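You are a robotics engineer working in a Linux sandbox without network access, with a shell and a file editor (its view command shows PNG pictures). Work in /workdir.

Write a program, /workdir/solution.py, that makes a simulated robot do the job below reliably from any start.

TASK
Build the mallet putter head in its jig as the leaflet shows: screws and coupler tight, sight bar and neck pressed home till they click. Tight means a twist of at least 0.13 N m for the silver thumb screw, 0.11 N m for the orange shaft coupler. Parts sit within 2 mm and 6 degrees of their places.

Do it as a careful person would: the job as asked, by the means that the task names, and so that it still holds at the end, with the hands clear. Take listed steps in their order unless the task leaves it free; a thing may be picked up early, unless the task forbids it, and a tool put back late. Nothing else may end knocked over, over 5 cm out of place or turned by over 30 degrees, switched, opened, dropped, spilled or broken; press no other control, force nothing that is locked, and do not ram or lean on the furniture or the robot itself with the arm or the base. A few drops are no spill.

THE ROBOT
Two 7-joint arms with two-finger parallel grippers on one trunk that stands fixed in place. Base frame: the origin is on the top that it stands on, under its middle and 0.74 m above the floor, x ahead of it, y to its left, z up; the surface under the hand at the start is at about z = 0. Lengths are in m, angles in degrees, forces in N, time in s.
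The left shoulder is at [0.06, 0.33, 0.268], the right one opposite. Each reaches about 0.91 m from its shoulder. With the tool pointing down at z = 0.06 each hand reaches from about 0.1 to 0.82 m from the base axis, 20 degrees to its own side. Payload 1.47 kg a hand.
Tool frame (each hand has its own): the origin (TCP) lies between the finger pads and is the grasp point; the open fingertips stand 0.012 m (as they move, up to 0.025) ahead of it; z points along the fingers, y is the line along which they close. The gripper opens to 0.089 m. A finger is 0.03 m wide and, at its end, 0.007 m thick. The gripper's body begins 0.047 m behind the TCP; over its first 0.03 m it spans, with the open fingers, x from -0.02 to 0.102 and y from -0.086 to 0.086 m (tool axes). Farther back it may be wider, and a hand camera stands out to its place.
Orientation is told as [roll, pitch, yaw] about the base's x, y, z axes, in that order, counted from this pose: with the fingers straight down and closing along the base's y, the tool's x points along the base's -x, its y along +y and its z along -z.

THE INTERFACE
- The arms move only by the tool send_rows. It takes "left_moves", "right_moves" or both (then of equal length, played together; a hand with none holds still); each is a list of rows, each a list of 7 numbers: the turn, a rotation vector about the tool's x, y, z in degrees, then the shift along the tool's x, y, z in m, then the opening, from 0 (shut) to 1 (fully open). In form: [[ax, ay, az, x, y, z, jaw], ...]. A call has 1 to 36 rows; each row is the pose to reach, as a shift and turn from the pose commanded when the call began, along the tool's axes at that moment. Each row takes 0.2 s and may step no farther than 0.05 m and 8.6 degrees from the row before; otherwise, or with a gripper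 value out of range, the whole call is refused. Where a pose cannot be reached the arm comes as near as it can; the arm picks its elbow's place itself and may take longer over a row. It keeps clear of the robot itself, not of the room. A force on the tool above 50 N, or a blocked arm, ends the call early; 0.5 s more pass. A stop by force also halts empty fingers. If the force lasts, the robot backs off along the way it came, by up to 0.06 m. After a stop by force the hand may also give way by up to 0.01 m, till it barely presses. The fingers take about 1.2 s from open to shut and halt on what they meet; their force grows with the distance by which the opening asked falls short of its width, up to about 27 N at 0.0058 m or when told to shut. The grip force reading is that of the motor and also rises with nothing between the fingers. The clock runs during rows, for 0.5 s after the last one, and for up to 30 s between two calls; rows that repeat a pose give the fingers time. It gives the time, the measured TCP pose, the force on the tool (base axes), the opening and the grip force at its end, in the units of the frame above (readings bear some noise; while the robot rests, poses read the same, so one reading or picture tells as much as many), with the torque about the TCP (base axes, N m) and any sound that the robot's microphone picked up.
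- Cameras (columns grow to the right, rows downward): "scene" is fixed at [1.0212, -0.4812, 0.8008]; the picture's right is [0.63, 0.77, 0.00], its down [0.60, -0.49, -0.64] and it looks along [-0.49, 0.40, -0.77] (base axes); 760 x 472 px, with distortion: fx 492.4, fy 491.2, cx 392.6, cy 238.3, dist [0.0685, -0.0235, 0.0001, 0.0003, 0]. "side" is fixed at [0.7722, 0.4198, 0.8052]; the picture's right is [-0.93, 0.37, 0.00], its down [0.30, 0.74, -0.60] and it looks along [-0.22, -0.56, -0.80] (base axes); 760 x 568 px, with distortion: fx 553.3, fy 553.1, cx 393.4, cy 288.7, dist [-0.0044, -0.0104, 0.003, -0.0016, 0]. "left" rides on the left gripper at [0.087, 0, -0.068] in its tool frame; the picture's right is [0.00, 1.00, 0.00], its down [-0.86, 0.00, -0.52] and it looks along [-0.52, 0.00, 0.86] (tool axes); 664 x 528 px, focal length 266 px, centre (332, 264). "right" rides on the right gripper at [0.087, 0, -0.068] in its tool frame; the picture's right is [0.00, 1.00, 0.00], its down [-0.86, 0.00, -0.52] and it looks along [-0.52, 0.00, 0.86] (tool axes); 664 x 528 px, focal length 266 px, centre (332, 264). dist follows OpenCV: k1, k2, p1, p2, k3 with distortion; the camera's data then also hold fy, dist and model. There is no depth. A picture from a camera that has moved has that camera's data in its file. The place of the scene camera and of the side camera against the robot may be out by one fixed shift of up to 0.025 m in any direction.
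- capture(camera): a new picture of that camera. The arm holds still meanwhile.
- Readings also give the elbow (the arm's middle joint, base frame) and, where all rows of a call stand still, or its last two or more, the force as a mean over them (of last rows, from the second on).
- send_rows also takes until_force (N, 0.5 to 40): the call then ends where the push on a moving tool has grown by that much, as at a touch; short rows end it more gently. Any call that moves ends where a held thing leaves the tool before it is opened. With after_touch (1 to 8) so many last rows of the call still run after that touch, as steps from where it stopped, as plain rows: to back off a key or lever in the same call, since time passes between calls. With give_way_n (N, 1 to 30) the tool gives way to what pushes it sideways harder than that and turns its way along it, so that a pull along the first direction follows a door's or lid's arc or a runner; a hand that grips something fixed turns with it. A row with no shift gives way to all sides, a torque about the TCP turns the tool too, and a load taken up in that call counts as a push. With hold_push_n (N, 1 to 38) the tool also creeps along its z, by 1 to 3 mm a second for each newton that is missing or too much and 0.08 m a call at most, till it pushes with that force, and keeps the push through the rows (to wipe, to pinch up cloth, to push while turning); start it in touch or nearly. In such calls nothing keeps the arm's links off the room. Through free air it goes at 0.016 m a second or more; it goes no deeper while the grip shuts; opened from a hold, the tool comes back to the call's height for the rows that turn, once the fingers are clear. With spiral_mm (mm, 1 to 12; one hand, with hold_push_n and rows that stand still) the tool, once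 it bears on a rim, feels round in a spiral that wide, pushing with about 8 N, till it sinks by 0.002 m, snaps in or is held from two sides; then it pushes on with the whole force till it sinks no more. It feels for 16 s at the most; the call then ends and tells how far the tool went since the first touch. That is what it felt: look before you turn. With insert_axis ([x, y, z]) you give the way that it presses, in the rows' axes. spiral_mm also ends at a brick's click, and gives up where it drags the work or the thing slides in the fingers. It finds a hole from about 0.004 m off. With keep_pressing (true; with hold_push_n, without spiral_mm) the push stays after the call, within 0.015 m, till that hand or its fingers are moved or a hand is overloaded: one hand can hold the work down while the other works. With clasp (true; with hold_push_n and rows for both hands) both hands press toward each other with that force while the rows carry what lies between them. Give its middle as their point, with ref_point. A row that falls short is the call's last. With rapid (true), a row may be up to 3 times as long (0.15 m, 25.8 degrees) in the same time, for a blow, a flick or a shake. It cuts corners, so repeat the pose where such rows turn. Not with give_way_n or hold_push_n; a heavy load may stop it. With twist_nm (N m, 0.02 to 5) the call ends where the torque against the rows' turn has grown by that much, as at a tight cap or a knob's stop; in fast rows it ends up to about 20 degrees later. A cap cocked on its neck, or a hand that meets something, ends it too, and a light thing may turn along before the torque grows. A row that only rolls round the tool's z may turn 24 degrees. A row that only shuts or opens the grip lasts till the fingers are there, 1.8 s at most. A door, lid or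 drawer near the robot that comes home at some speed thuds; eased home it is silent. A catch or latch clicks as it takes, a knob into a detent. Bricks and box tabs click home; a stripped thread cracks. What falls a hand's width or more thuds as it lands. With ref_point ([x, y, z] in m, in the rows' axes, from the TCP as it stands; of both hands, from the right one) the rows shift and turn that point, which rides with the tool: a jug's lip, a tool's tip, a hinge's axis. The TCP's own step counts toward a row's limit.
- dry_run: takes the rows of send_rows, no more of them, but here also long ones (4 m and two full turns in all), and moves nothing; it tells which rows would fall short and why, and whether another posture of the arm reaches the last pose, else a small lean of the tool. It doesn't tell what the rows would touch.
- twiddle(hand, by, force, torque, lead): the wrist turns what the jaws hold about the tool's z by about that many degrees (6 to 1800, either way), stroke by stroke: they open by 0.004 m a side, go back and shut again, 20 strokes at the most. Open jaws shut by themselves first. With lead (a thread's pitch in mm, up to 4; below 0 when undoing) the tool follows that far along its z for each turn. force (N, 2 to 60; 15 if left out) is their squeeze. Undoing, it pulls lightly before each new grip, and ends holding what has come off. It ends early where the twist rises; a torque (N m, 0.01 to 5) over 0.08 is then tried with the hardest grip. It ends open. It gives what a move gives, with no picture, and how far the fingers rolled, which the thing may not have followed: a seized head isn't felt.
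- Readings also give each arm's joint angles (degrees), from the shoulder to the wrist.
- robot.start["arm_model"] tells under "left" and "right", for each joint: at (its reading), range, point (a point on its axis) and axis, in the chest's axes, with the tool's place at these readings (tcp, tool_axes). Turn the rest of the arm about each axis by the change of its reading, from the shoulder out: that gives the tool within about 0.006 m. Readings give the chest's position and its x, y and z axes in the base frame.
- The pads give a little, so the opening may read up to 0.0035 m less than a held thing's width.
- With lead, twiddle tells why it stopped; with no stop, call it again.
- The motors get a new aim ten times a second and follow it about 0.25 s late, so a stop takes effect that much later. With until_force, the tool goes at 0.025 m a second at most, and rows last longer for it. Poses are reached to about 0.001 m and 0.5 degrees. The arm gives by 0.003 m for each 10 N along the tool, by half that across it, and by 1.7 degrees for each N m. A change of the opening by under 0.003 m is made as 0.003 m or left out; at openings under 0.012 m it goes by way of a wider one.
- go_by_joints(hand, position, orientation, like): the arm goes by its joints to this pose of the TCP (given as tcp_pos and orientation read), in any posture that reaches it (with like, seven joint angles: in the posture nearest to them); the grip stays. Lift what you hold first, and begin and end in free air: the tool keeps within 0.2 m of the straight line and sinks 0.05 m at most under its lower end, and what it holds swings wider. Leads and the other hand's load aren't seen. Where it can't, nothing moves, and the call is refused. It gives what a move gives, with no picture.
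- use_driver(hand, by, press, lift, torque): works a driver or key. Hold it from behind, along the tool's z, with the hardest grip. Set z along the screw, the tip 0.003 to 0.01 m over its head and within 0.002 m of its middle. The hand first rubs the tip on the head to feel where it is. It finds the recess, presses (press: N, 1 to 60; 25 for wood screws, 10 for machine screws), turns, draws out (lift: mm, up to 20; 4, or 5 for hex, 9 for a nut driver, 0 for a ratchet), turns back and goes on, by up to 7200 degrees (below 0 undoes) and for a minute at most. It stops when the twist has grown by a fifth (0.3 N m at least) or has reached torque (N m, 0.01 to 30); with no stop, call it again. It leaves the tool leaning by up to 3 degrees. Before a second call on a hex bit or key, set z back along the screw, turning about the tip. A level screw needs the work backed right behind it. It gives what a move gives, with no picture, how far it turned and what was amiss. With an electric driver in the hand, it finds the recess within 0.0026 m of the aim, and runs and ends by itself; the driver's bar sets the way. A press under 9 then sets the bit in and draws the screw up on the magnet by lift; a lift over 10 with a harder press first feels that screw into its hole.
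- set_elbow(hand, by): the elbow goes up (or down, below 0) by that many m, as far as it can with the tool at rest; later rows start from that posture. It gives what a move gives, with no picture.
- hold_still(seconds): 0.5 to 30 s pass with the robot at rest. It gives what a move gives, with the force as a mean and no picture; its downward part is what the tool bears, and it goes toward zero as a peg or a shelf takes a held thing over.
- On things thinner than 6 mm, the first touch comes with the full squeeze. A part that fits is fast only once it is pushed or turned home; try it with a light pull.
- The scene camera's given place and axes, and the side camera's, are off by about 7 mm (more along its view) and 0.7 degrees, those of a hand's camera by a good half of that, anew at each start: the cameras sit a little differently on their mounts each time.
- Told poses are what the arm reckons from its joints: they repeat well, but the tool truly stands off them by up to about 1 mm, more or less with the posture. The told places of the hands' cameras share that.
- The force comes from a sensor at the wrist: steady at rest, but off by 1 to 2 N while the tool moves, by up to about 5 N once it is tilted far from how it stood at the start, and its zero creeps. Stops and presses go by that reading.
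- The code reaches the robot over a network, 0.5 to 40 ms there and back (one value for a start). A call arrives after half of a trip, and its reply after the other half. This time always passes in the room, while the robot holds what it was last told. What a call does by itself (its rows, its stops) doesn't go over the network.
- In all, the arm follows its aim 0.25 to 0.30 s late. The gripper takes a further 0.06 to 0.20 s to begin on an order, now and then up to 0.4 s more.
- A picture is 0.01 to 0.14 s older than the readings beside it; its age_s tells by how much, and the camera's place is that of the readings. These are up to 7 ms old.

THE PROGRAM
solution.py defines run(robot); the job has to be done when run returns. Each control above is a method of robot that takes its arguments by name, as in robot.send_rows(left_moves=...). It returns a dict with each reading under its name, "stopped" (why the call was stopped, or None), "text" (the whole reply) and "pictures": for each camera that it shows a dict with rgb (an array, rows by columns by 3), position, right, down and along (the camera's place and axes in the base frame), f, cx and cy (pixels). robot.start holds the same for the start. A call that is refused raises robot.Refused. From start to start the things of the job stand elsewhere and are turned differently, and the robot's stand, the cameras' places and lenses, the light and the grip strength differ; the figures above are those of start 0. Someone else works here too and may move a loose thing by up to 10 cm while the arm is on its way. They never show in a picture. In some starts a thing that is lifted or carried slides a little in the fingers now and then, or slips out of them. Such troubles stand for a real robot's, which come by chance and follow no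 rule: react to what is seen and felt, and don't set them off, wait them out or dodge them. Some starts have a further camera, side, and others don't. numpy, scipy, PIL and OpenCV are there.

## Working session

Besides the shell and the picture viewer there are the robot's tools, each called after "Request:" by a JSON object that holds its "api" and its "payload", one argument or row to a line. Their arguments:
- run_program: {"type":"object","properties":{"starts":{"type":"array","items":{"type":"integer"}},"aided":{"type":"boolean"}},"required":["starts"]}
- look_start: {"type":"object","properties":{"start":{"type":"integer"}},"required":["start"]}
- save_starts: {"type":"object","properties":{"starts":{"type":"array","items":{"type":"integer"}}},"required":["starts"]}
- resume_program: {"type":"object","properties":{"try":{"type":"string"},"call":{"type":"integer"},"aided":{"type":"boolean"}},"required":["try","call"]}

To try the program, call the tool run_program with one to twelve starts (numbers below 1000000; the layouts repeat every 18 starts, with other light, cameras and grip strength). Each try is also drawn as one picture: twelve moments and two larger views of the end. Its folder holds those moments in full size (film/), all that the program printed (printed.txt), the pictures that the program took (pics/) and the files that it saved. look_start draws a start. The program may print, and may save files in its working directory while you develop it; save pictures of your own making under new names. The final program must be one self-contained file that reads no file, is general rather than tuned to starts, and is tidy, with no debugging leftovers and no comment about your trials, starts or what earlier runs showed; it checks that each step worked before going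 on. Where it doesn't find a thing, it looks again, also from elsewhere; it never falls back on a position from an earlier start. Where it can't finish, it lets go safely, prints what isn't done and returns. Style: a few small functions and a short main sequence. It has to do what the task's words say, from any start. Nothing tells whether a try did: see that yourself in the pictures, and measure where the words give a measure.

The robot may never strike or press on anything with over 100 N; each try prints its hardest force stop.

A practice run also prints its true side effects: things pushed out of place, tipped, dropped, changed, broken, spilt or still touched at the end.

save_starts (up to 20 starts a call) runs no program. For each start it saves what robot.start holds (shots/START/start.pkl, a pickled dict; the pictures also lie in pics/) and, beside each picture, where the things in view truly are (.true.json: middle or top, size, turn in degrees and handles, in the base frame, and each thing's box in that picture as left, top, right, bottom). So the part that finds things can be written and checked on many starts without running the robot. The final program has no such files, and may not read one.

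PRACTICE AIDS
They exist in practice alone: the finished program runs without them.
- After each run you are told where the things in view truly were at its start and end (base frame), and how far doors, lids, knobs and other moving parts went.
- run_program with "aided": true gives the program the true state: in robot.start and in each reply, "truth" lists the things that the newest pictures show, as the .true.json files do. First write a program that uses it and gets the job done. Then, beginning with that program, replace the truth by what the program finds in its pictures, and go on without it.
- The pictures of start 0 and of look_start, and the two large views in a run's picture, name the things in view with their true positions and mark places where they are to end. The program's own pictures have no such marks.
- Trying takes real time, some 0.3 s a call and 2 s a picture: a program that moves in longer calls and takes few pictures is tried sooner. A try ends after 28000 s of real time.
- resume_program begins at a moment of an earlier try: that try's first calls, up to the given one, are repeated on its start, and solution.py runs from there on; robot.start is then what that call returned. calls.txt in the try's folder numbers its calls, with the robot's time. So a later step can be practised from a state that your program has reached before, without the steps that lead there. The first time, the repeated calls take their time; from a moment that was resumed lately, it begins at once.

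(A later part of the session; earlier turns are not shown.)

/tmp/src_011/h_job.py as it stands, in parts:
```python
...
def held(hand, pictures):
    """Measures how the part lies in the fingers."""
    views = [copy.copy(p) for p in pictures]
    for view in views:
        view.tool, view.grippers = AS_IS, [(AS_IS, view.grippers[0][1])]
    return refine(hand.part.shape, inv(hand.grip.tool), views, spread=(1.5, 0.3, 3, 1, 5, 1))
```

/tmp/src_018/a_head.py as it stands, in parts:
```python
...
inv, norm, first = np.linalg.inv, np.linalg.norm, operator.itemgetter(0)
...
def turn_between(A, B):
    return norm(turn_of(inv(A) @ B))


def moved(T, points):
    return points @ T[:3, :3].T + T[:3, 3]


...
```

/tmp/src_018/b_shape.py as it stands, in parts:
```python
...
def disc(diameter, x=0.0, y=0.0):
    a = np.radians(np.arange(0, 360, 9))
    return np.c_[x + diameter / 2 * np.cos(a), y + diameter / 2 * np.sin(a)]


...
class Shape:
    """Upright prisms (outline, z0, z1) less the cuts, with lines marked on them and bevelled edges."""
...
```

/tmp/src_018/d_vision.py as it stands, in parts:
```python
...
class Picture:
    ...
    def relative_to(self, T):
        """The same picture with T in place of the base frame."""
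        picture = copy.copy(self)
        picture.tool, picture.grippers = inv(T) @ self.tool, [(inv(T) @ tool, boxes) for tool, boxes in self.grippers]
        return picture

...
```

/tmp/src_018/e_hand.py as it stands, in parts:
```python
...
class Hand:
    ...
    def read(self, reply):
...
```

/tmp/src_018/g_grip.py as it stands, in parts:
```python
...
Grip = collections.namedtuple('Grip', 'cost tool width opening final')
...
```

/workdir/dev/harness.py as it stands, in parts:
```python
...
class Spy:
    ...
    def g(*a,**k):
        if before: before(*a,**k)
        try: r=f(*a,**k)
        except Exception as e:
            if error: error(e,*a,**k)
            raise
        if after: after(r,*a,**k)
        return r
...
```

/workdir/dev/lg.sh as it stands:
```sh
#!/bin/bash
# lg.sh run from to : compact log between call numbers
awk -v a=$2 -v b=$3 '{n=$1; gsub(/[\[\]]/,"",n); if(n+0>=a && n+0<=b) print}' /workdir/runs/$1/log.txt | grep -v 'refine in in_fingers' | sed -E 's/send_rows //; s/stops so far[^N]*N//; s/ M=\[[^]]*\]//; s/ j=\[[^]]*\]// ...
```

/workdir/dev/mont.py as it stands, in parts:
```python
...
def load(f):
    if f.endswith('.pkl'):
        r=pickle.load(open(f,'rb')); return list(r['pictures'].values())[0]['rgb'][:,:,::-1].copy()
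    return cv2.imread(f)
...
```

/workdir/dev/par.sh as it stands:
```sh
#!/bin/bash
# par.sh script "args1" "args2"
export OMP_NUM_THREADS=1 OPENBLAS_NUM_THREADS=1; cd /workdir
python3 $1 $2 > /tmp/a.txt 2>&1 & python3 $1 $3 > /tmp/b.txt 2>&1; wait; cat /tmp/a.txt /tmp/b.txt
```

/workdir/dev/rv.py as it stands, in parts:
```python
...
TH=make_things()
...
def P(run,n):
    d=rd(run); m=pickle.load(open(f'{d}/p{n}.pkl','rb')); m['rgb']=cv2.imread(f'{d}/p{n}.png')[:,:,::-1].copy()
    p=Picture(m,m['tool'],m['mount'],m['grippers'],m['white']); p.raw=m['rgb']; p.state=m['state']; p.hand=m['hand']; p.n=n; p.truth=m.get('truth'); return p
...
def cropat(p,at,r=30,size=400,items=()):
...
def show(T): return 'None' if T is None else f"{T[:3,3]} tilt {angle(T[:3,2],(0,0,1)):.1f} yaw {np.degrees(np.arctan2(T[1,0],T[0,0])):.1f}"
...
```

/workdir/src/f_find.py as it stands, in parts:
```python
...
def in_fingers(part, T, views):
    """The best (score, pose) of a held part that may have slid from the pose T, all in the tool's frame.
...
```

```bash
cd /workdir; grep -n "nothing" runs/018_start39/log.txt | cut -c1-420 | head -5; echo; dev/lg.sh 018_start39 680 710 260 | head -50
```

```text
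617:  618 t=1020.4 twiddle r {'by': 360, 'force': 15, 'lead': 0.8} p=[520.5   6.4  75.7] o=[   0.2   -1.  -150.5] F=[-0.2 -0.1 -0.3] M=[0.0, -0.02, 0.01] w=0.0/22.3 j=[ 26  30  10 101  -7  49  11] fingers rolled: 180.0 strokes: 2 stopped: the grip shut on nothing STOPPED=the grip shut on nothing
639:  636 t=1073.4 twiddle r {'by': 720, 'force': 15, 'lead': 0.8} p=[520.    6.2  69.5] o=[   0.    -1.1 -150.3] F=[-0.1 -0.2 -0.3] M=[0.02, 0.0, 0.01] w=0.0/22.6 j=[ 26  31  11 102  -7  48  11] fingers rolled: 0.0 strokes: 0 stopped: the jaws are shut, and hold nothing STOPPED=the jaws are shut, and hold nothing
661:  654 t=1125.3 twiddle r {'by': 720, 'force': 15, 'lead': 0.8} p=[520.5   5.7  70.7] o=[   0.3   -1.3 -149.8] F=[ 0.1 -0.1 -0.4] M=[0.0, 0.02, -0.01] w=0.0/22.7 j=[ 26  31  11 101  -7  49  11] fingers rolled: 0.0 strokes: 0 stopped: the jaws are shut, and hold nothing STOPPED=the jaws are shut, and hold nothing
683:  672 t=1177.9 twiddle r {'by': 720, 'force': 15, 'lead': 0.8} p=[520.3   6.6  70.1] o=[  -0.3   -1.4 -149.9] F=[ 0.  -0.3 -0.4] M=[0.03, 0.01, 0.0] w=0.0/22.3 j=[ 26  31  11 101  -7  49  10] fingers rolled: 0.0 strokes: 0 stopped: the jaws are shut, and hold nothing STOPPED=the jaws are shut, and hold nothing
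705:  690 t=1230.0 twiddle r {'by': 720, 'force': 15, 'lead': 0.8} p=[519.7   6.7  69.9] o=[   0.    -1.4 -149.9] F=[ 0.3 -0.1 -0.4] M=[-0.01, 0.05, 0.0] w=0.0/22.9 j=[ 26  31  11 101  -7  49  11] fingers rolled: 0.0 strokes: 0 stopped: the jaws are shut, and hold nothing STOPPED=the jaws are shut, and hold nothing

 680 t=1201.1 r p=[520.3 5.7 69.7] o=[ 0.6 -0.8 165.1] F=[-0.1 0.2 -0.2] w=28.8/0.0 
 681 t=1203.1 r p=[519.9 6.8 69.8] o=[ -0.1 -1.2 -149.8] F=[ 0.2 0.1 -0.3] w=28.8/0.0 
[681] wrench 0.208 False
 682 t=1204.6 r p=[520. 6.7 69.7] o=[ -0.1 -1.2 -149.9] F=[ 0.3 0.2 -0.3] w=0.0/22.0 
 683 t=1211.8 r {'twist_nm': 0.208} p=[520. 6.7 69.4] o=[ 0.7 -0.9 165.1] F=[ 0.1 0.2 -0.4] w=0.0/23.0 
 684 t=1213.4 r p=[520. 6.7 70.3] o=[ 0.7 -0.9 165.1] F=[ 0. 0.2 -0.3] w=28.8/0.0 
 685 t=1215.3 r p=[519.3 6.6 69.7] o=[ 0.2 -1.3 -150. ] F=[ 0.5 0.2 -0.4] w=28.8/0.1 
[685] wrench 0.208 False
 686 t=1216.7 r p=[519.8 6.6 70.1] o=[ 0.2 -1.3 -150. ] F=[ 0.3 0.2 -0.4] w=0.0/22.4 
 687 t=1223.8 r {'twist_nm': 0.1365} p=[519.5 6.9 69.6] o=[ 0.9 -0.7 164.9] F=[ 0.2 0. -0.5] w=0.0/23.2 
 688 t=1225.4 r p=[519.5 6.9 69.5] o=[ 0.9 -0.7 164.9] F=[ 0.1 0. -0.5] w=28.8/0.1 
 689 t=1227.4 r p=[519.7 6.7 69.9] o=[ 0. -1.4 -149.9] F=[ 0. 0.2 -0.4] w=28.8/0.0 
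[689] wrench 0.137 False
 690 t=1230.0 twiddle r {'by': 720, } p=[519.7 6.7 69.9] o=[ 0. -1.4 -149.9] F=[ 0.3 -0.1 -0.4] w=0.0/22.9 fingers rolled: 0.0 strokes: 0 stopped: the jaws are shut, and hold nothing 
 691 t=1231.0 r p=[520.5 5.8 69.8] o=[ 0. -1.4 -150. ] F=[ 0.2 0.1 -0.5] w=28.8/0.0 
 692 t=1232.5 r p=[520.4 5.8 69.8] o=[ 0. -1.4 -150. ] F=[ 0.2 0.3 -0.4] w=0.0/22.6 
 693 t=1239.7 r {'twist_nm': 0.208} p=[520.6 6.5 69.9] o=[ 0.9 -0.6 165. ] F=[ 0.2 0.2 -0.3] w=0.0/23.1 
 694 t=1241.2 r p=[520.6 6.4 69.8] o=[ 0.9 -0.6 165. ] F=[ 0.4 0.3 -0.4] w=28.8/0.0 
 695 t=1243.2 r p=[520.2 6.1 69.8] o=[ 0. -1.4 -149.8] F=[ 0. 0. -0.4] w=28.8/0.0 
[695] wrench 0.208 False
 696 t=1244.8 r p=[520.3 6. 69.8] o=[ 0. -1.4 -149.9] F=[ 0.2 0. -0.3] w=0.0/22.7 
 697 t=1251.9 r {'twist_nm': 0.208} p=[520.4 6. 69.8] o=[ 0.6 -0.9 165.1] F=[ 0.1 0.1 -0.5] w=0.0/22.8 
 698 t=1253.5 r p=[520.4 6. 69.7] o=[ 0.6 -0.9 165.1] F=[ 0.1 0.1 -0.4] w=28.8/0.1 
 699 t=1255.4 r p=[519.8 5.9 70.6] o=[ -0.1 -1.3 -149.9] F=[ 0. 0.2 -0.3] w=28.8/0.1 
[699] wrench 0.208 False
 700 t=1257.0 r p=[520.6 6.7 70.7] o=[ -0.1 -1.4 -149.9] F=[ 0. 0. -0.5] w=0.0/22.3 
 701 t=1264.1 r {'twist_nm': 0.208} p=[520.1 6.3 69.9] o=[ 1. -1.1 165.3] F=[ 0.2 0.2 -0.5] w=0.0/22.3 
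 702 t=1265.7 r p=[520.1 6.3 69.9] o=[ 1. -1.1 164.8] F=[ 0. 0.1 -0.3] w=28.8/0.1 
 703 t=1267.7 r p=[520.2 6.2 70.3] o=[ 0.2 -1.3 -149.8] F=[ 0.1 0.2 -0.5] w=28.8/0.1 
[703] wrench 0.208 False
 704 t=1269.2 r p=[520.2 6.1 70.2] o=[ 0.2 -1.3 -149.8] F=[ 0.3 -0.1 -0.4] w=0.0/23.8 
 705 t=1276.4 r {'twist_nm': 0.1365} p=[520.1 6.2 70.2] o=[ 0.8 -0.7 165.2] F=[ 0. 0. -0.4] w=0.0/22.6 
 706 t=1277.9 r p=[520.1 6.2 70.2] o=[ 0.8 -0.7 165.2] F=[ 0. 0.1 -0.5] w=28.8/0.1 
 707 t=1279.9 r p=[520.2 6. 70.4] o=[ -0.1 -1.4 -149.9] F=[ 0.3 0. -0.6] w=28.8/0.0 
[707] wrench 0.137 False
[707] FAILED Failed('the thumb screw did not get tight')
 708 t=1281.4 r p=[520.7 6.4 115.6] o=[ -0.1 -1.3 -150. ] F=[ 0.2 0. -0.7] w=28.8/0.2 
 709 t=1285.4 r p=[ 499.7 -330.2 300.9] o=[ 0. 0. 89.9] F=[ 0.1 0. -0.4] w=28.8/0.1 
[709] CHECKPOINT recovered t 1285.4 real 2154 cpu 222
 710 t=1288.8 l p=[561.9 -27.1 97.8] o=[ 0. -0.2 -90.2] F=[ 0.8 0.1 -0.6] w=88.8/0.1 
```

```bash
cd /workdir; grep -n "WAY OUT" runs/018_*/log.txt | cut -c1-120; grep -l "50 N\|above" runs/018_*/log.txt | head; grep -n "stopped" runs/018_start37/log.txt | cut -c1-330 | tail -12
```

```text
runs/018_start36/log.txt:265:[265] WAY OUT [ -0. -45.   0.]
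runs/018_start37/log.txt:269:[307] WAY OUT [45.  0.  0.]
runs/018_start39/log.txt:210:[212] WAY OUT [45.  0.  0.]
runs/018_start39/log.txt:234:[238] WAY OUT [-45.   0.   0.]
runs/018_start39/log.txt:258:[264] WAY OUT [43.5 11.6  0. ]
runs/018_start39/log.txt:283:[291] WAY OUT [-43.5 -11.6   0. ]
runs/018_start39/log.txt:307:[317] WAY OUT [-45.   0.   0.]
runs/018_start39/log.txt:331:[343] WAY OUT [-43.5  11.6   0. ]
runs/018_start43/log.txt:124:[124] WAY OUT [-45.   0.   0.]
runs/018_start43/log.txt:148:[150] WAY OUT [-45.   0.   0.]
runs/018_start43/log.txt:173:[177] WAY OUT [-39.   22.5   0. ]
runs/018_start43/log.txt
```

```bash
cd /workdir; dev/lg.sh 018_start39 585 620 220; echo; dev/lg.sh 018_start37 300 313 220; dev/lg.sh 018_start39 205 218 220;  dev/lg.sh 018_start36 260 270 220
```

```text
 585 t=950.2 l p=[471.5 254. 127.6] o=[ 0. -0.1 133.6] F=[ 0.6 -0.1 -0.4] w=88.8/0.1 
 587 t=951.9 l p=[487.5 171.3 103.1] o=[ 0.1 0. 133.8] F=[ 0.4 0. -0.5] w=88.8/0.0 
[588] locate thumb screw 1.54 [480.5 185.9 20.6] tilt 95.7 yaw 138.0 moved [ 1.7 3.8 -0.4]
[588] grip thumb screw left 8.3 w9.6+8 tilt96 at[-19.2 0. -2.6] final=False -> w19.4+8 tilt0 at[ 0. 0. 43.1] final=True
 589 t=955.5 l p=[480.8 186.5 66.1] o=[ 0.7 0.5 131.3] F=[ 0.4 0.3 -0.2] w=17.3/0.0 
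 590 t=957.3 l {'until_force': 5} p=[479.9 185.5 39.6] o=[ 0.8 0.5 131.3] F=[ 0.5 -0.1 -0.5] w=17.3/0.1 
 591 t=958.9 l p=[479.8 185.5 39.6] o=[ 0.8 0.5 131.3] F=[ 0.3 -0.1 -0.3] w=9.6/28.2 
 592 t=960.2 l p=[480.1 185.2 59.5] o=[ 0.8 0.1 131.3] F=[ 0.5 0. -0.9] w=9.6/27.9 
[592] CHECKPOINT picked thumb screw t 960.2 real 1796 cpu 220
 593 t=964.1 l p=[530.6 38.4 173.3] o=[ 17.7 46.4 103.2] F=[ 0.5 0. -0.8] w=9.6/28.3 
 594 t=966.4 r p=[547.7 -74.4 247.4] o=[ 17.7 -46.5 76.9] F=[-0.3 0. 0.6] w=88.8/0.0 
 595 t=967.5 r p=[499.3 -62. 218.9] o=[ 18.3 -46.7 76.8] F=[-0.3 0.2 0.6] w=88.8/0.0 
 597 t=968.9 r p=[578.5 -61.5 201. ] o=[ 17.7 -46.8 77. ] F=[-0.3 0.2 0.6] w=88.8/0.0 
 599 t=970.1 r p=[538.2 -30.2 209. ] o=[ 17.6 -46.8 77. ] F=[-0.3 0.3 0.7] w=88.8/0.0 
 601 t=971.2 l p=[529.9 38.4 172.8] o=[ 17.6 46.4 103.2] F=[ 0.6 0. -0.8] w=9.6/28.5 
[601] in_fingers thumb screw 0.40 slid [0.7 0.2 1.2] [ 0. 1.3 -0.3]
 602 t=972.7 r p=[537.2 -23. 202.2] o=[ 17.7 -45.4 77.8] F=[-0.3 0.4 0.3] w=34.7/1.5 
 603 t=974.3 r {'until_force': 5} p=[533.3 -7.8 188.8] o=[ 17.8 -45.4 77.7] F=[-0.1 0. 0.8] w=27.5/0.1 
 604 t=975.6 r p=[533.6 -8. 189.6] o=[ 17.7 -45.4 77.7] F=[0.8 0.2 0.8] w=18.9/28.0 
 605 t=977.0 l p=[530. 38.6 172.8] o=[ 17.7 46.4 103.1] F=[ 0.6 0. -0.6] w=17.6/0.1 
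 606 t=978.3 l p=[535.8 67.8 199.1] o=[ 17.6 46.4 103.1] F=[ 0.5 -0.1 -0.7] w=17.6/0.1 
 607 t=979.5 l p=[541.9 105.7 231.9] o=[ 17.6 46.4 103.1] F=[ 0.7 0. -0.3] w=17.6/0.1 
 608 t=985.9 l p=[500.6 409. 299.5] o=[ 0.1 -0.2 -90.1] F=[ 0.4 0.3 -0.3] w=17.6/0.0 
[608] CHECKPOINT fetched thumb screw t 985.9 real 1836 cpu 221
 609 t=991.5 r p=[483.8 -60.3 90.1] o=[ -0.3 -0.1 -149.8] F=[-0.3 -0.4 -0.3] w=18.9/28.5 
 611 t=993.1 r p=[445.4 9.4 97. ] o=[ -0.1 0. -149.9] F=[-0.1 -0.5 -0.2] w=18.9/27.3 
 613 t=994.8 r p=[517.4 4.3 98.7] o=[ -0.1 0. -149.9] F=[-0.2 -0.5 0.1] w=18.9/27.9 
[614] refine in measure_base share 0.63 n=1671 moved [ 0.1 0. -0.1] [ 0. -0. -0.] [530.1 39.7 -0. ] tilt 0.0 yaw 0.0
[614] in_fingers thumb screw 0.43 slid [-3.4 0.1 3. ] [-0. 1.2 -0. ]
 615 t=997.0 r p=[520.3 6.2 88. ] o=[ -0.2 -1. -149.9] F=[-0.1 -0.3 0. ] w=18.9/28.2 
[615] tool [520.2 6.5 72.5] short 0
 616 t=998.4 r {'until_force': 4} p=[520.5 6.9 78.6] o=[ -0.2 -1. -149.9] F=[-0.3 -0.4 0.7] w=18.9/28.5 stopped in row 2 : FORCE
 617 t=1000.5 r {'hold_push_n': 3} p=[520.9 7.1 78.6] o=[ -0.2 -1. -149.9] F=[-1. -0.9 4.2] w=18.9/28.5 
 618 t=1020.4 twiddle r {'by': 360, } p=[520.5 6.4 75.7] o=[ 0.2 -1. -150.5] F=[-0.2 -0.1 -0.3] w=0.0/22.3 fingers rolled: 180.0 strokes: 2 stopped: the grip shut on nothing 
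 619 t=1021.4 r p=[520.1 5.9 69.8] o=[ -0.3 -1.1 -150. ] F=[-0.2 -0.1 -0.3] w=28.8/0.1 
 620 t=1022.9 r p=[520. 6. 69.6] o=[ -0.3 -1.1 -150. ] F=[-0.1 -0.2 -0.2] w=0.0/22.8 

 300 t=600.3 l p=[620.3 277.2 129.3] o=[ -0.1 0. -90.2] F=[0. 0.4 0. ] w=88.7/0.1 
[301] find damper 1.05 [556.4 103.6 32.6] tilt 26.0 yaw 0.2
[301] grip damper left 3.9 w5+8 tilt6 at[ 0. 7.1 32.8] final=True -> None
 302 t=632.7 l p=[601.9 30.1 95.1] o=[ 0.1 0.1 -91.7] F=[-0.2 -0.2 0.2] w=88.7/0.0 
 304 t=634.1 l p=[511.3 33.3 94.8] o=[ 0.1 0.1 -91.7] F=[-0.1 0.1 0.4] w=88.7/0.0 
 306 t=635.3 l p=[558.8 102.6 94.5] o=[ 0. -0.1 -91.6] F=[-0.5 0.6 0. ] w=88.7/0.1 
[307] locate damper 0.96 [555.4 90.4 32.4] tilt 176.6 yaw -179.9 moved [ -3.2 -10.9 -15.3]
[307] way up [555.9 90.5 16.4] tilt 0.0 yaw -179.9
[307] grip damper left inf None -> None
[307] WAY OUT [45. 0. 0.]
 308 t=647.7 l p=[553.4 84.6 69.9] o=[ -0.1 -0.1 180. ] F=[-0.4 0.3 0.1] w=0.0/17.0 
 309 t=649.1 l {'until_force': 4} p=[553.4 85. 55.1] o=[ -0.1 0. 180. ] F=[ 0. -0.5 1.2] w=0.0/17.1 
 310 t=652.2 l {'hold_push_n': 4} p=[598.7 85.3 49.6] o=[ -0.1 -0.1 180. ] F=[-0.3 0.3 0.4] w=0.0/17.5 
 311 t=653.6 l p=[598.6 85.3 89.9] o=[ -0.1 0. 180. ] F=[-0.2 0.3 0. ] w=0.0/17.0 
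[311] FAILED Failed('there was no room to take hold of the damper')
 312 t=655.1 l p=[598. 85.6 134.4] o=[ -0.1 0. 180. ] F=[-0.1 0.1 0.1] w=0.0/17.4 
 313 t=658.4 l p=[499.6 461.2 298. ] o=[ 0. -0.2 -90.1] F=[-0.5 0.1 -0.1] w=0.0/17.0 
[313] CHECKPOINT recovered t 658.4 real 1613 cpu 382
 205 t=343.1 l p=[620.5 280. 129.7] o=[ -0.2 -0.3 -90. ] F=[ 0.2 -0.2 0. ] w=88.8/0.1 
[206] find damper 1.47 [515.2 120.6 16.2] tilt 81.3 yaw 88.0
[206] grip damper left inf None -> None
 207 t=354.4 l p=[551.7 47.5 72.3] o=[ 0.1 0.1 -90. ] F=[ 0.4 0. -0.2] w=88.8/0.2 
 209 t=355.6 l p=[473.6 48.1 72.7] o=[ 0.2 0.1 -89.9] F=[ 0.3 -0.1 -0.4] w=88.8/0.1 
 211 t=357.4 l p=[507.4 118.1 97.7] o=[ -0.1 -0.1 -89.8] F=[ 0.4 -0.3 -0.1] w=88.8/0.1 
[212] locate damper 1.56 [515. 120.4 15.9] tilt 80.4 yaw 86.0 moved [-0.3 -0.2 -0.2]
[212] way up [514.9 120.3 15.8] tilt 80.1 yaw 85.3
[212] grip damper left inf None -> None
[212] WAY OUT [45. 0. 0.]
 213 t=362.7 l p=[506.7 110.5 61.6] o=[ 0. -0.2 179.9] F=[0.3 0. 0.1] w=0.0/20.4 
 214 t=364.0 l {'until_force': 4} p=[508.1 111. 50.5] o=[ 0. -0.2 180. ] F=[ 0.4 -0.1 0. ] w=0.0/20.6 stopped in row 2 : FORCE
 215 t=367.2 l {'hold_push_n': 4} p=[553.6 111.6 49.2] o=[ 0.1 -0.2 180. ] F=[-1.2 0.1 3.6] w=0.0/22.3 
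 216 t=368.6 l p=[553.4 111. 88.2] o=[ 0.1 -0.1 179.9] F=[ 0. -0.1 -0.1] w=0.0/20.6 
[216] FAILED Failed('there was no room to take hold of the damper')
 217 t=370.1 l p=[553. 111.3 133.7] o=[ 0.1 -0.1 179.9] F=[0.2 0. 0. ] w=0.0/20.3 
 218 t=373.3 l p=[499.2 409.6 300.3] o=[ 0.1 0.1 -89.8] F=[ 0.1 -0.3 0.1] w=0.0/20.3 
[218] CHECKPOINT recovered t 373.3 real 720 cpu 92
 260 t=410.2 r p=[496.4 -29.2 77.7] o=[ 0.1 0.1 90. ] F=[ 0. -0.1 -0.3] w=88.8/0.1 
 262 t=411.6 r p=[587.3 -30.6 77.2] o=[ 0.1 0.1 90. ] F=[-0.1 -0.2 -0.4] w=88.8/0.0 
 264 t=412.9 r p=[ 542.3 -100.8 77.9] o=[-0.3 -0.3 90.1] F=[ 0. -0.1 -0.4] w=88.8/0.1 
[265] locate gold weight 0.93 [ 542.1 -102.8 34.3] tilt 159.1 yaw 179.1 moved [0.1 0.1 4.1]
[265] grip gold weight right inf None -> None
[265] WAY OUT [ -0. -45. 0.]
 266 t=446.4 r p=[538.4 -95.7 69.7] o=[ 0. 0.1 -179.8] F=[-0.1 -0.2 -0.4] w=0.0/21.5 
 267 t=447.8 r {'until_force': 4} p=[537.9 -95.8 55. ] o=[ 0. 0.1 -179.8] F=[ 0. -0.7 1.2] w=0.0/22.4 
 268 t=450.9 r {'hold_push_n': 4} p=[ 538.5 -140.8 44.8] o=[ 0. 0.1 -179.8] F=[ 0. 0. -0.3] w=0.0/21.9 
 269 t=452.3 r p=[ 537.8 -141. 85. ] o=[ 0. 0.1 -179.8] F=[ 0. -0.1 -0.5] w=0.0/21.7 
[269] FAILED Failed('there was no room to take hold of the gold weight')
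 270 t=453.8 r p=[ 537.6 -140.7 129.7] o=[ 0. 0.2 -179.8] F=[-0.1 0. -0.3] w=0.0/21.7 
```

```bash
cd /workdir; cat dev/held.py; cat > /tmp/h1.py <<'E'
exec(open('/workdir/dev/rv.py').read())
r='018_start39'
p=P(r,614); st=p.state; h=st['hands'][1]; g=Grip(*h['grip']); part=TH[h['part']]
v=p.relative_to(p.tool)
T0=inv(g.tool); s,T=in_fingers(part,T0,[v]); print(s,show(T),show(T0))
at=moved(T0,part.shape.centre)
a=cropat(v,at,25,500); b=cropat(v,at,25,500,[(part.shape,T0)]); c=cropat(v,at,25,500,[(part.shape,T)])
cv2.imwrite('/workdir/v/a.png',np.hstack([a,b,c]))
E
timeout 100 python3 /tmp/h1.py
```

```text
# collects in-hand cases with truth: (run, call, part index, expected T in tool frame, views, true slide)
exec(open('/workdir/dev/rv.py').read())
def cases(pattern='/workdir/runs/01[8]_*'):
    for d in sorted(glob.glob(pattern)):
        R=os.path.basename(d); lines=open(d+'/log.txt').read().split('\n'); pics=picsof(R)
        for k,l in enumerate(lines):
            m=re.match(r'\[(\d+)\] in_fingers',l)
            if not m: continue
            own=any('line_up' in x or 'measure_base' in x for x in lines[max(k-29,0):k] if x.startswith('['+m[1]+']')); ns=[n for n in pics if n<=int(m[1])][-(1 if own else 3):]
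            st=pickle.load(open(f'{d}/p{ns[-1]}.pkl','rb')); hi=[i for i,h in enumerate(st['state']['hands']) if h['part'] is not None][0]; h=st['state']['hands'][hi]
            tool=st['tool'] if own else st['grippers'][1][0]; part=TH[h['part']]; T=inv(h['grip'][1]); c=moved(tool@T,part.shape.centre)
            tr=[t for t in st['truth'] or [] if part.name.split()[-1] in t['name'] and 'board' not in t['name']]
            tr=min(tr,key=lambda t:norm(np.array(t['centre'])*1e3-c),default=None)
            off=None if tr is None or norm(np.array(tr['centre'])*1e3-c)>15 else (np.array(tr['centre'])*1e3-c)@tool[:3,:3]
            yield dict(run=R,n=int(m[1]),ns=ns,own=own,part=h['part'],T=T,tool=tool,off=off,tilt=tr and tr.get('tilt'),etilt=angle((tool@T)[:3,2],Z),line=l,width=h['grip'][2])
if __name__=='__main__':
    C=list(cases()); pickle.dump(C,open('/workdir/dev/held18.pkl','wb')); print(len(C),sum(c['off'] is not None for c in C))
    for c in C:
        if c['off'] is not None and (norm(c['off'])>2.2 or c['own'] and abs(c['tilt']-c['etilt'])>3): print(c['run'][2:],'own' if c['own'] else 'ho ',c['off'].round(1),c['tilt'],round(c['etilt']),c['line'].replace('in_fingers ',''))
0.4251398975319742 [-2.57  0.11 46.56] tilt 178.8 yaw 180.0 [ 0.55  0.   43.56] tilt 180.0 yaw 180.0
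```

View /workdir/v/a.png

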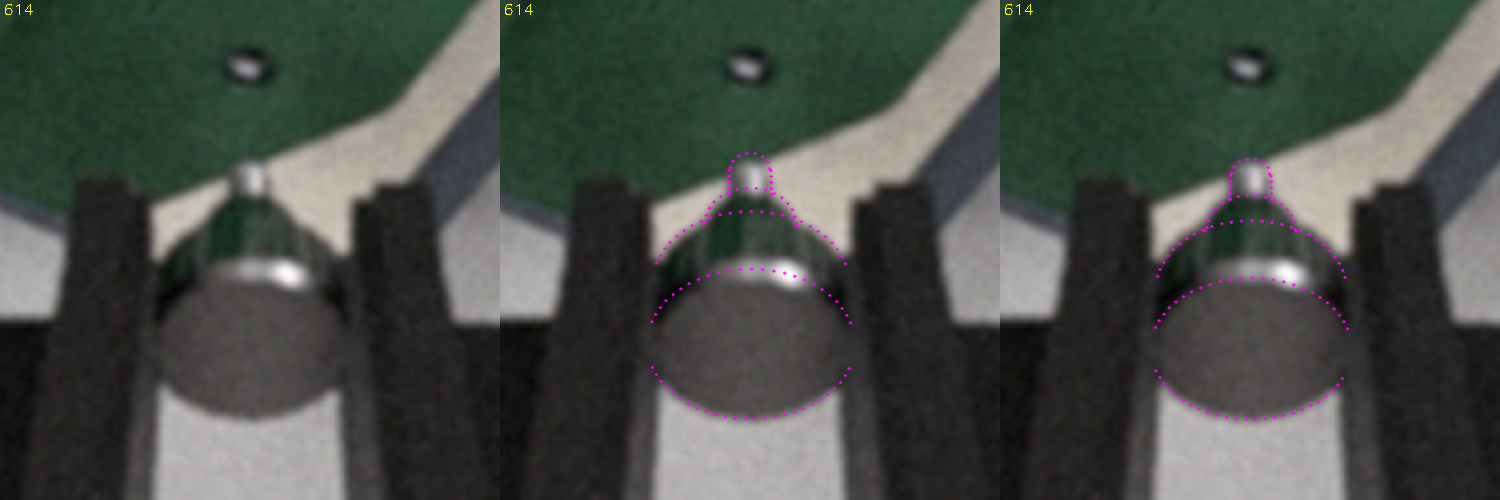

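```bash
cd /workdir; cat > /tmp/h2.py <<'E'
exec(open('/workdir/dev/held.py').read().split("if __name__")[0])
C=pickle.load(open('/workdir/dev/held18.pkl','rb'))
print(len(C))
for c in C:
    v=[float(x) for x in re.findall(r'-?\d+\.\d*(?:e[-+]\d+)?',c['line'].split('slid')[1])]
    if c['own'] and (norm(v[:3])>1.8 or norm(v[3:])>6 or c['off'] is not None and norm(c['off'])>2): print(c['run'][2:],c['off'] if c['off'] is None else c['off'].round(1),c['tilt'],round(c['etilt']),c['line'].replace('in_fingers ',''))
E
timeout 200 python3 /tmp/h2.py; grep -h "in_fingers" runs/01[45]_*/log.txt | wc -l
```

```text
160
8_start38 [-1.7 -0.2  1.6] 4 0 [474] thumb screw 0.43 slid [-0.   0.1  0.8] [ 0.   2.5 -0. ]
8_start38 [ 0.3 -0.4 -1.4] 1 0 [657] neck 0.42 slid [-2.7 -0.1  0.3] [-0.1  3.8  0.4]
8_start39 [-0.5 -0.8 -0.5] 3 0 [614] thumb screw 0.43 slid [-3.4  0.1  3. ] [-0.   1.2 -0. ]
8_start40 [ 1.1 -0.7 -1.7] 0 0 [297] crown 0.54 slid [-0.3  0.  -0. ] [0.2 0.  0.1]
8_start44 [-0.1 -0.1  2.5] 0 0 [179] blue weight 0.56 slid [1.5 0.1 0.9] [ 0.1 -3.3 -0. ]
8_start44 [ 1.8 -0.3 -1.3] 0 0 [369] crown 0.49 slid [ 0.4 -0.   0.2] [ 0.1  0.  -0. ]
8_start45 [-0.  -0.1  0.1] 0 0 [215] blue weight 0.54 slid [-1.6  0.   1.5] [ 0.1  3.9 -0. ]
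4176
```

```bash
cd /workdir; cat > /tmp/h3.py <<'E'
exec(open('/workdir/dev/held.py').read().split("if __name__")[0])
import sys
C=[c for c in pickle.load(open('/workdir/dev/held18.pkl','rb')) if c['part'] in (10,11) and c['own'] and c['off'] is not None]
V=[(c,[(lambda p:p.relative_to(c['tool']))(P(c['run'],n)) for n in c['ns']]) for c in C]
part=TH[10]
for b in map(float,sys.argv[1:]):
    part.shape=Shape([(disc(4.5), 0, 9), (disc(9.6), 9, 18.4), (disc(19.4), 18.4, 26.5)], step=1, matched=80, bevel=b)
    E=[];S=[]
    for c,v in V:
        s,T=in_fingers(part,c['T'],v); E.append(moved(T,part.shape.centre)-moved(c['T'],part.shape.centre)-c['off']); S.append(s)
    E=np.array(E); print(b,len(E),'score',np.mean(S).round(3),'mean',E.mean(0).round(2),'std',E.std(0).round(2),'max',abs(E).max(0).round(1),flush=True)
E
time dev/par.sh /tmp/h3.py "0.3 0.9" "0.6 1.2"
```

```text
0.3 21 score 0.476 mean [-0.03  0.12  0.41] std [0.88 0.5  0.84] max [2.9 1.  3.5]
0.9 21 score 0.451 mean [ 0.38  0.08 -0.23] std [0.7  0.47 0.98] max [1.7 1.1 2.7]
0.6 21 score 0.492 mean [ 0.41  0.12 -0.19] std [0.54 0.48 0.49] max [1.5 1.1 1.4]
1.2 21 score 0.427 mean [ 0.44  0.07 -0.14] std [0.82 0.45 1.09] max [2.2 0.9 2.9]
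real	0m10.495s
user	0m20.479s
sys	0m0.342s
```

```bash
cd /workdir; cat > /tmp/h4.py <<'E'
exec(open('/workdir/dev/held.py').read().split("if __name__")[0])
import sys
ALL=pickle.load(open('/workdir/dev/held18.pkl','rb'))
OLD=dict(insert=((3,),.2),damper=((4,),.2),weight=((5,6,7,8),.9),crown=((9,),0),screw=((10,11),.3),bar=((12,),.3),neck=((13,),0),ferrule=((14,),.3),coupler=((15,),.3))
for name in sys.argv[1:]:
  ixs,old=OLD[name]
  C=[c for c in ALL if c['part'] in ixs and c['own'] and c['off'] is not None][:24]
  V=[(c,[(lambda p:p.relative_to(c['tool']))(P(c['run'],n)) for n in c['ns']]) for c in C]
  part=TH[ixs[0]]; sh=part.shape; base=sh.points.copy(); d=0.7*sh.out*((sh.face1*sh.out).sum(1,keepdims=True)<0.9)
  for b in (0,.2,.4,.6,.9):
    sh.points=base+(old-b)*d
    E=[];S=[];A=[]
    for c,v in V:
        s,T=in_fingers(part,c['T'],v); E.append(moved(T,sh.centre)-moved(c['T'],sh.centre)-c['off']); S.append(s); A.append(turn_between(T,c['T']))
    E=np.array(E); print(name,old,b,len(E),'score',np.mean(S).round(3),'mean',E.mean(0).round(2),'std',E.std(0).round(2),'max',abs(E).max(0).round(1),'turn',np.max(A).round(1),flush=True)
E
time dev/par.sh /tmp/h4.py "insert damper weight crown" "bar neck ferrule coupler"
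```

```text
insert 0.2 0 11 score 0.412 mean [ 0.25 -0.05 -0.56] std [0.43 0.41 0.6 ] max [0.8 0.8 1.4] turn 1.2
insert 0.2 0.2 11 score 0.4 mean [ 0.16 -0.03 -0.55] std [0.4  0.45 0.56] max [0.7 0.7 1.3] turn 1.0
insert 0.2 0.4 11 score 0.401 mean [-0.16 -0.   -0.33] std [1.19 0.48 0.77] max [3.8 0.9 1.6] turn 15.1
insert 0.2 0.6 11 score 0.391 mean [-0.15  0.02 -0.37] std [1.14 0.51 0.74] max [3.6 0.8 1.4] turn 15.5
insert 0.2 0.9 11 score 0.355 mean [ 0.19  0.18 -0.72] std [0.49 0.64 0.51] max [0.9 1.3 1.4] turn 1.1
damper 0.2 0 11 score 0.473 mean [-0.31  0.01  0.38] std [1.31 0.23 1.07] max [3.5 0.5 2.7] turn 2.0
damper 0.2 0.2 11 score 0.464 mean [ 0.26  0.01 -0.26] std [0.48 0.25 0.43] max [1.  0.3 0.8] turn 1.2
damper 0.2 0.4 11 score 0.439 mean [ 0.33 -0.01 -0.3 ] std [0.47 0.29 0.45] max [1.1 0.5 0.9] turn 1.0
damper 0.2 0.6 11 score 0.407 mean [ 0.36  0.01 -0.34] std [0.5  0.28 0.44] max [1.3 0.4 0.8] turn 1.0
damper 0.2 0.9 11 score 0.338 mean [ 0.63 -0.01 -0.15] std [0.81 0.35 1.28] max [2.8 0.7 3.8] turn 15.8
weight 0.9 0 24 score 0.468 mean [-2.4  -0.07  2.59] std [1.46 0.39 2.39] max [4.4 0.8 5.5] turn 4.7
weight 0.9 0.2 24 score 0.484 mean [-2.87 -0.03  3.49] std [1.43 0.41 1.96] max [4.1 1.  5. ] turn 4.1
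weight 0.9 0.4 24 score 0.498 mean [-2.28 -0.04  2.89] std [1.18 0.39 1.34] max [3.8 0.8 4.7] turn 12.3
weight 0.9 0.6 24 score 0.532 mean [-0.9  -0.03  1.5 ] std [0.96 0.37 0.91] max [2.8 0.8 3.5] turn 12.1
weight 0.9 0.9 24 score 0.578 mean [ 0.21 -0.03  0.2 ] std [0.37 0.36 0.4 ] max [0.9 0.7 1.1] turn 4.2
crown 0 0 10 score 0.537 mean [-0.55  0.07  0.7 ] std [0.68 0.52 0.57] max [1.6 0.9 1.7] turn 1.4
crown 0 0.2 10 score 0.549 mean [-0.36  0.09  0.46] std [0.69 0.53 0.58] max [1.4 0.9 1.5] turn 1.3
crown 0 0.4 10 score 0.554 mean [-0.18  0.03  0.25] std [0.63 0.5  0.54] max [1.2 0.9 1.2] turn 1.2
crown 0 0.6 10 score 0.551 mean [-0.02 -0.1   0.09] std [0.75 0.43 0.49] max [1.4 0.9 1.1] turn 1.3
crown 0 0.9 10 score 0.524 mean [ 0.13 -0.17 -0.08] std [0.85 0.37 0.56] max [1.1 0.9 0.9] turn 1.8
bar 0.3 0 8 score 0.576 mean [ 0.14  0.04 -0.06] std [0.36 0.17 0.9 ] max [0.6 0.3 1.6] turn 1.7
bar 0.3 0.2 8 score 0.576 mean [-0.21  0.05  0.44] std [0.42 0.19 0.79] max [1.  0.3 1.7] turn 2.6
bar 0.3 0.4 8 score 0.586 mean [0.08 0.04 0.14] std [0.53 0.17 0.67] max [0.9 0.3 1.6] turn 2.8
bar 0.3 0.6 8 score 0.581 mean [ 0.6   0.02 -0.48] std [0.85 0.15 0.8 ] max [2.  0.3 1.8] turn 1.5
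bar 0.3 0.9 8 score 0.557 mean [ 1.13  0.03 -1.03] std [0.43 0.17 0.74] max [2.  0.4 2.3] turn 1.8
neck 0 0 6 score 0.363 mean [-0.1   0.21 -0.46] std [1.31 0.32 1.12] max [3.  0.7 1.7] turn 3.8
neck 0 0.2 6 score 0.358 mean [ 0.06  0.22 -0.45] std [1.42 0.33 1.3 ] max [3.1 0.7 1.8] turn 4.2
neck 0 0.4 6 score 0.359 mean [ 0.1   0.22 -0.61] std [1.37 0.33 1.21] max [2.9 0.7 1.9] turn 4.4
neck 0 0.6 6 score 0.354 mean [ 0.28  0.21 -0.83] std [1.5  0.35 1.33] max [3.  0.6 2.3] turn 4.9
neck 0 0.9 6 score 0.349 mean [-0.07  0.24  1.21] std [1.3  0.36 2.89] max [2.8 0.6 7.1] turn 16.9
ferrule 0.3 0 6 score 0.462 mean [-0.6  -0.04  0.92] std [1.1  0.27 1.21] max [3.  0.5 3.5] turn 2.2
ferrule 0.3 0.2 6 score 0.477 mean [-0.1  -0.05  0.29] std [0.31 0.33 0.48] max [0.7 0.7 0.9] turn 2.6
ferrule 0.3 0.4 6 score 0.478 mean [-0.05 -0.01  0.05] std [0.33 0.31 0.52] max [0.7 0.5 0.7] turn 2.1
ferrule 0.3 0.6 6 score 0.477 mean [-0.04  0.01 -0.14] std [0.32 0.31 0.48] max [0.5 0.5 0.8] turn 1.6
ferrule 0.3 0.9 6 score 0.465 mean [ 0.19  0.09 -0.5 ] std [0.15 0.37 0.47] max [0.5 0.7 1.3] turn 1.3
coupler 0.3 0 5 score 0.455 mean [-0.55 -0.02  0.29] std [0.36 0.36 0.56] max [1.1 0.6 1.3] turn 1.5
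coupler 0.3 0.2 5 score 0.489 mean [-0.12 -0.02 -0.15] std [0.35 0.36 0.55] max [0.6 0.6 0.9] turn 1.5
coupler 0.3 0.4 5 score 0.504 mean [ 0.28 -0.03 -0.56] std [0.35 0.37 0.62] max [0.7 0.6 1.2] turn 1.5
coupler 0.3 0.6 5 score 0.501 mean [ 0.77 -0.01 -1.11] std [0.33 0.37 0.64] max [1.1 0.6 1.7] turn 1.5
coupler 0.3 0.9 5 score 0.467 mean [ 1.04  0.04 -1.53] std [0.4  0.38 0.69] max [1.5 0.6 2.1] turn 1.6
real	1m20.376s
user	2m5.378s
sys	0m0.378s
```

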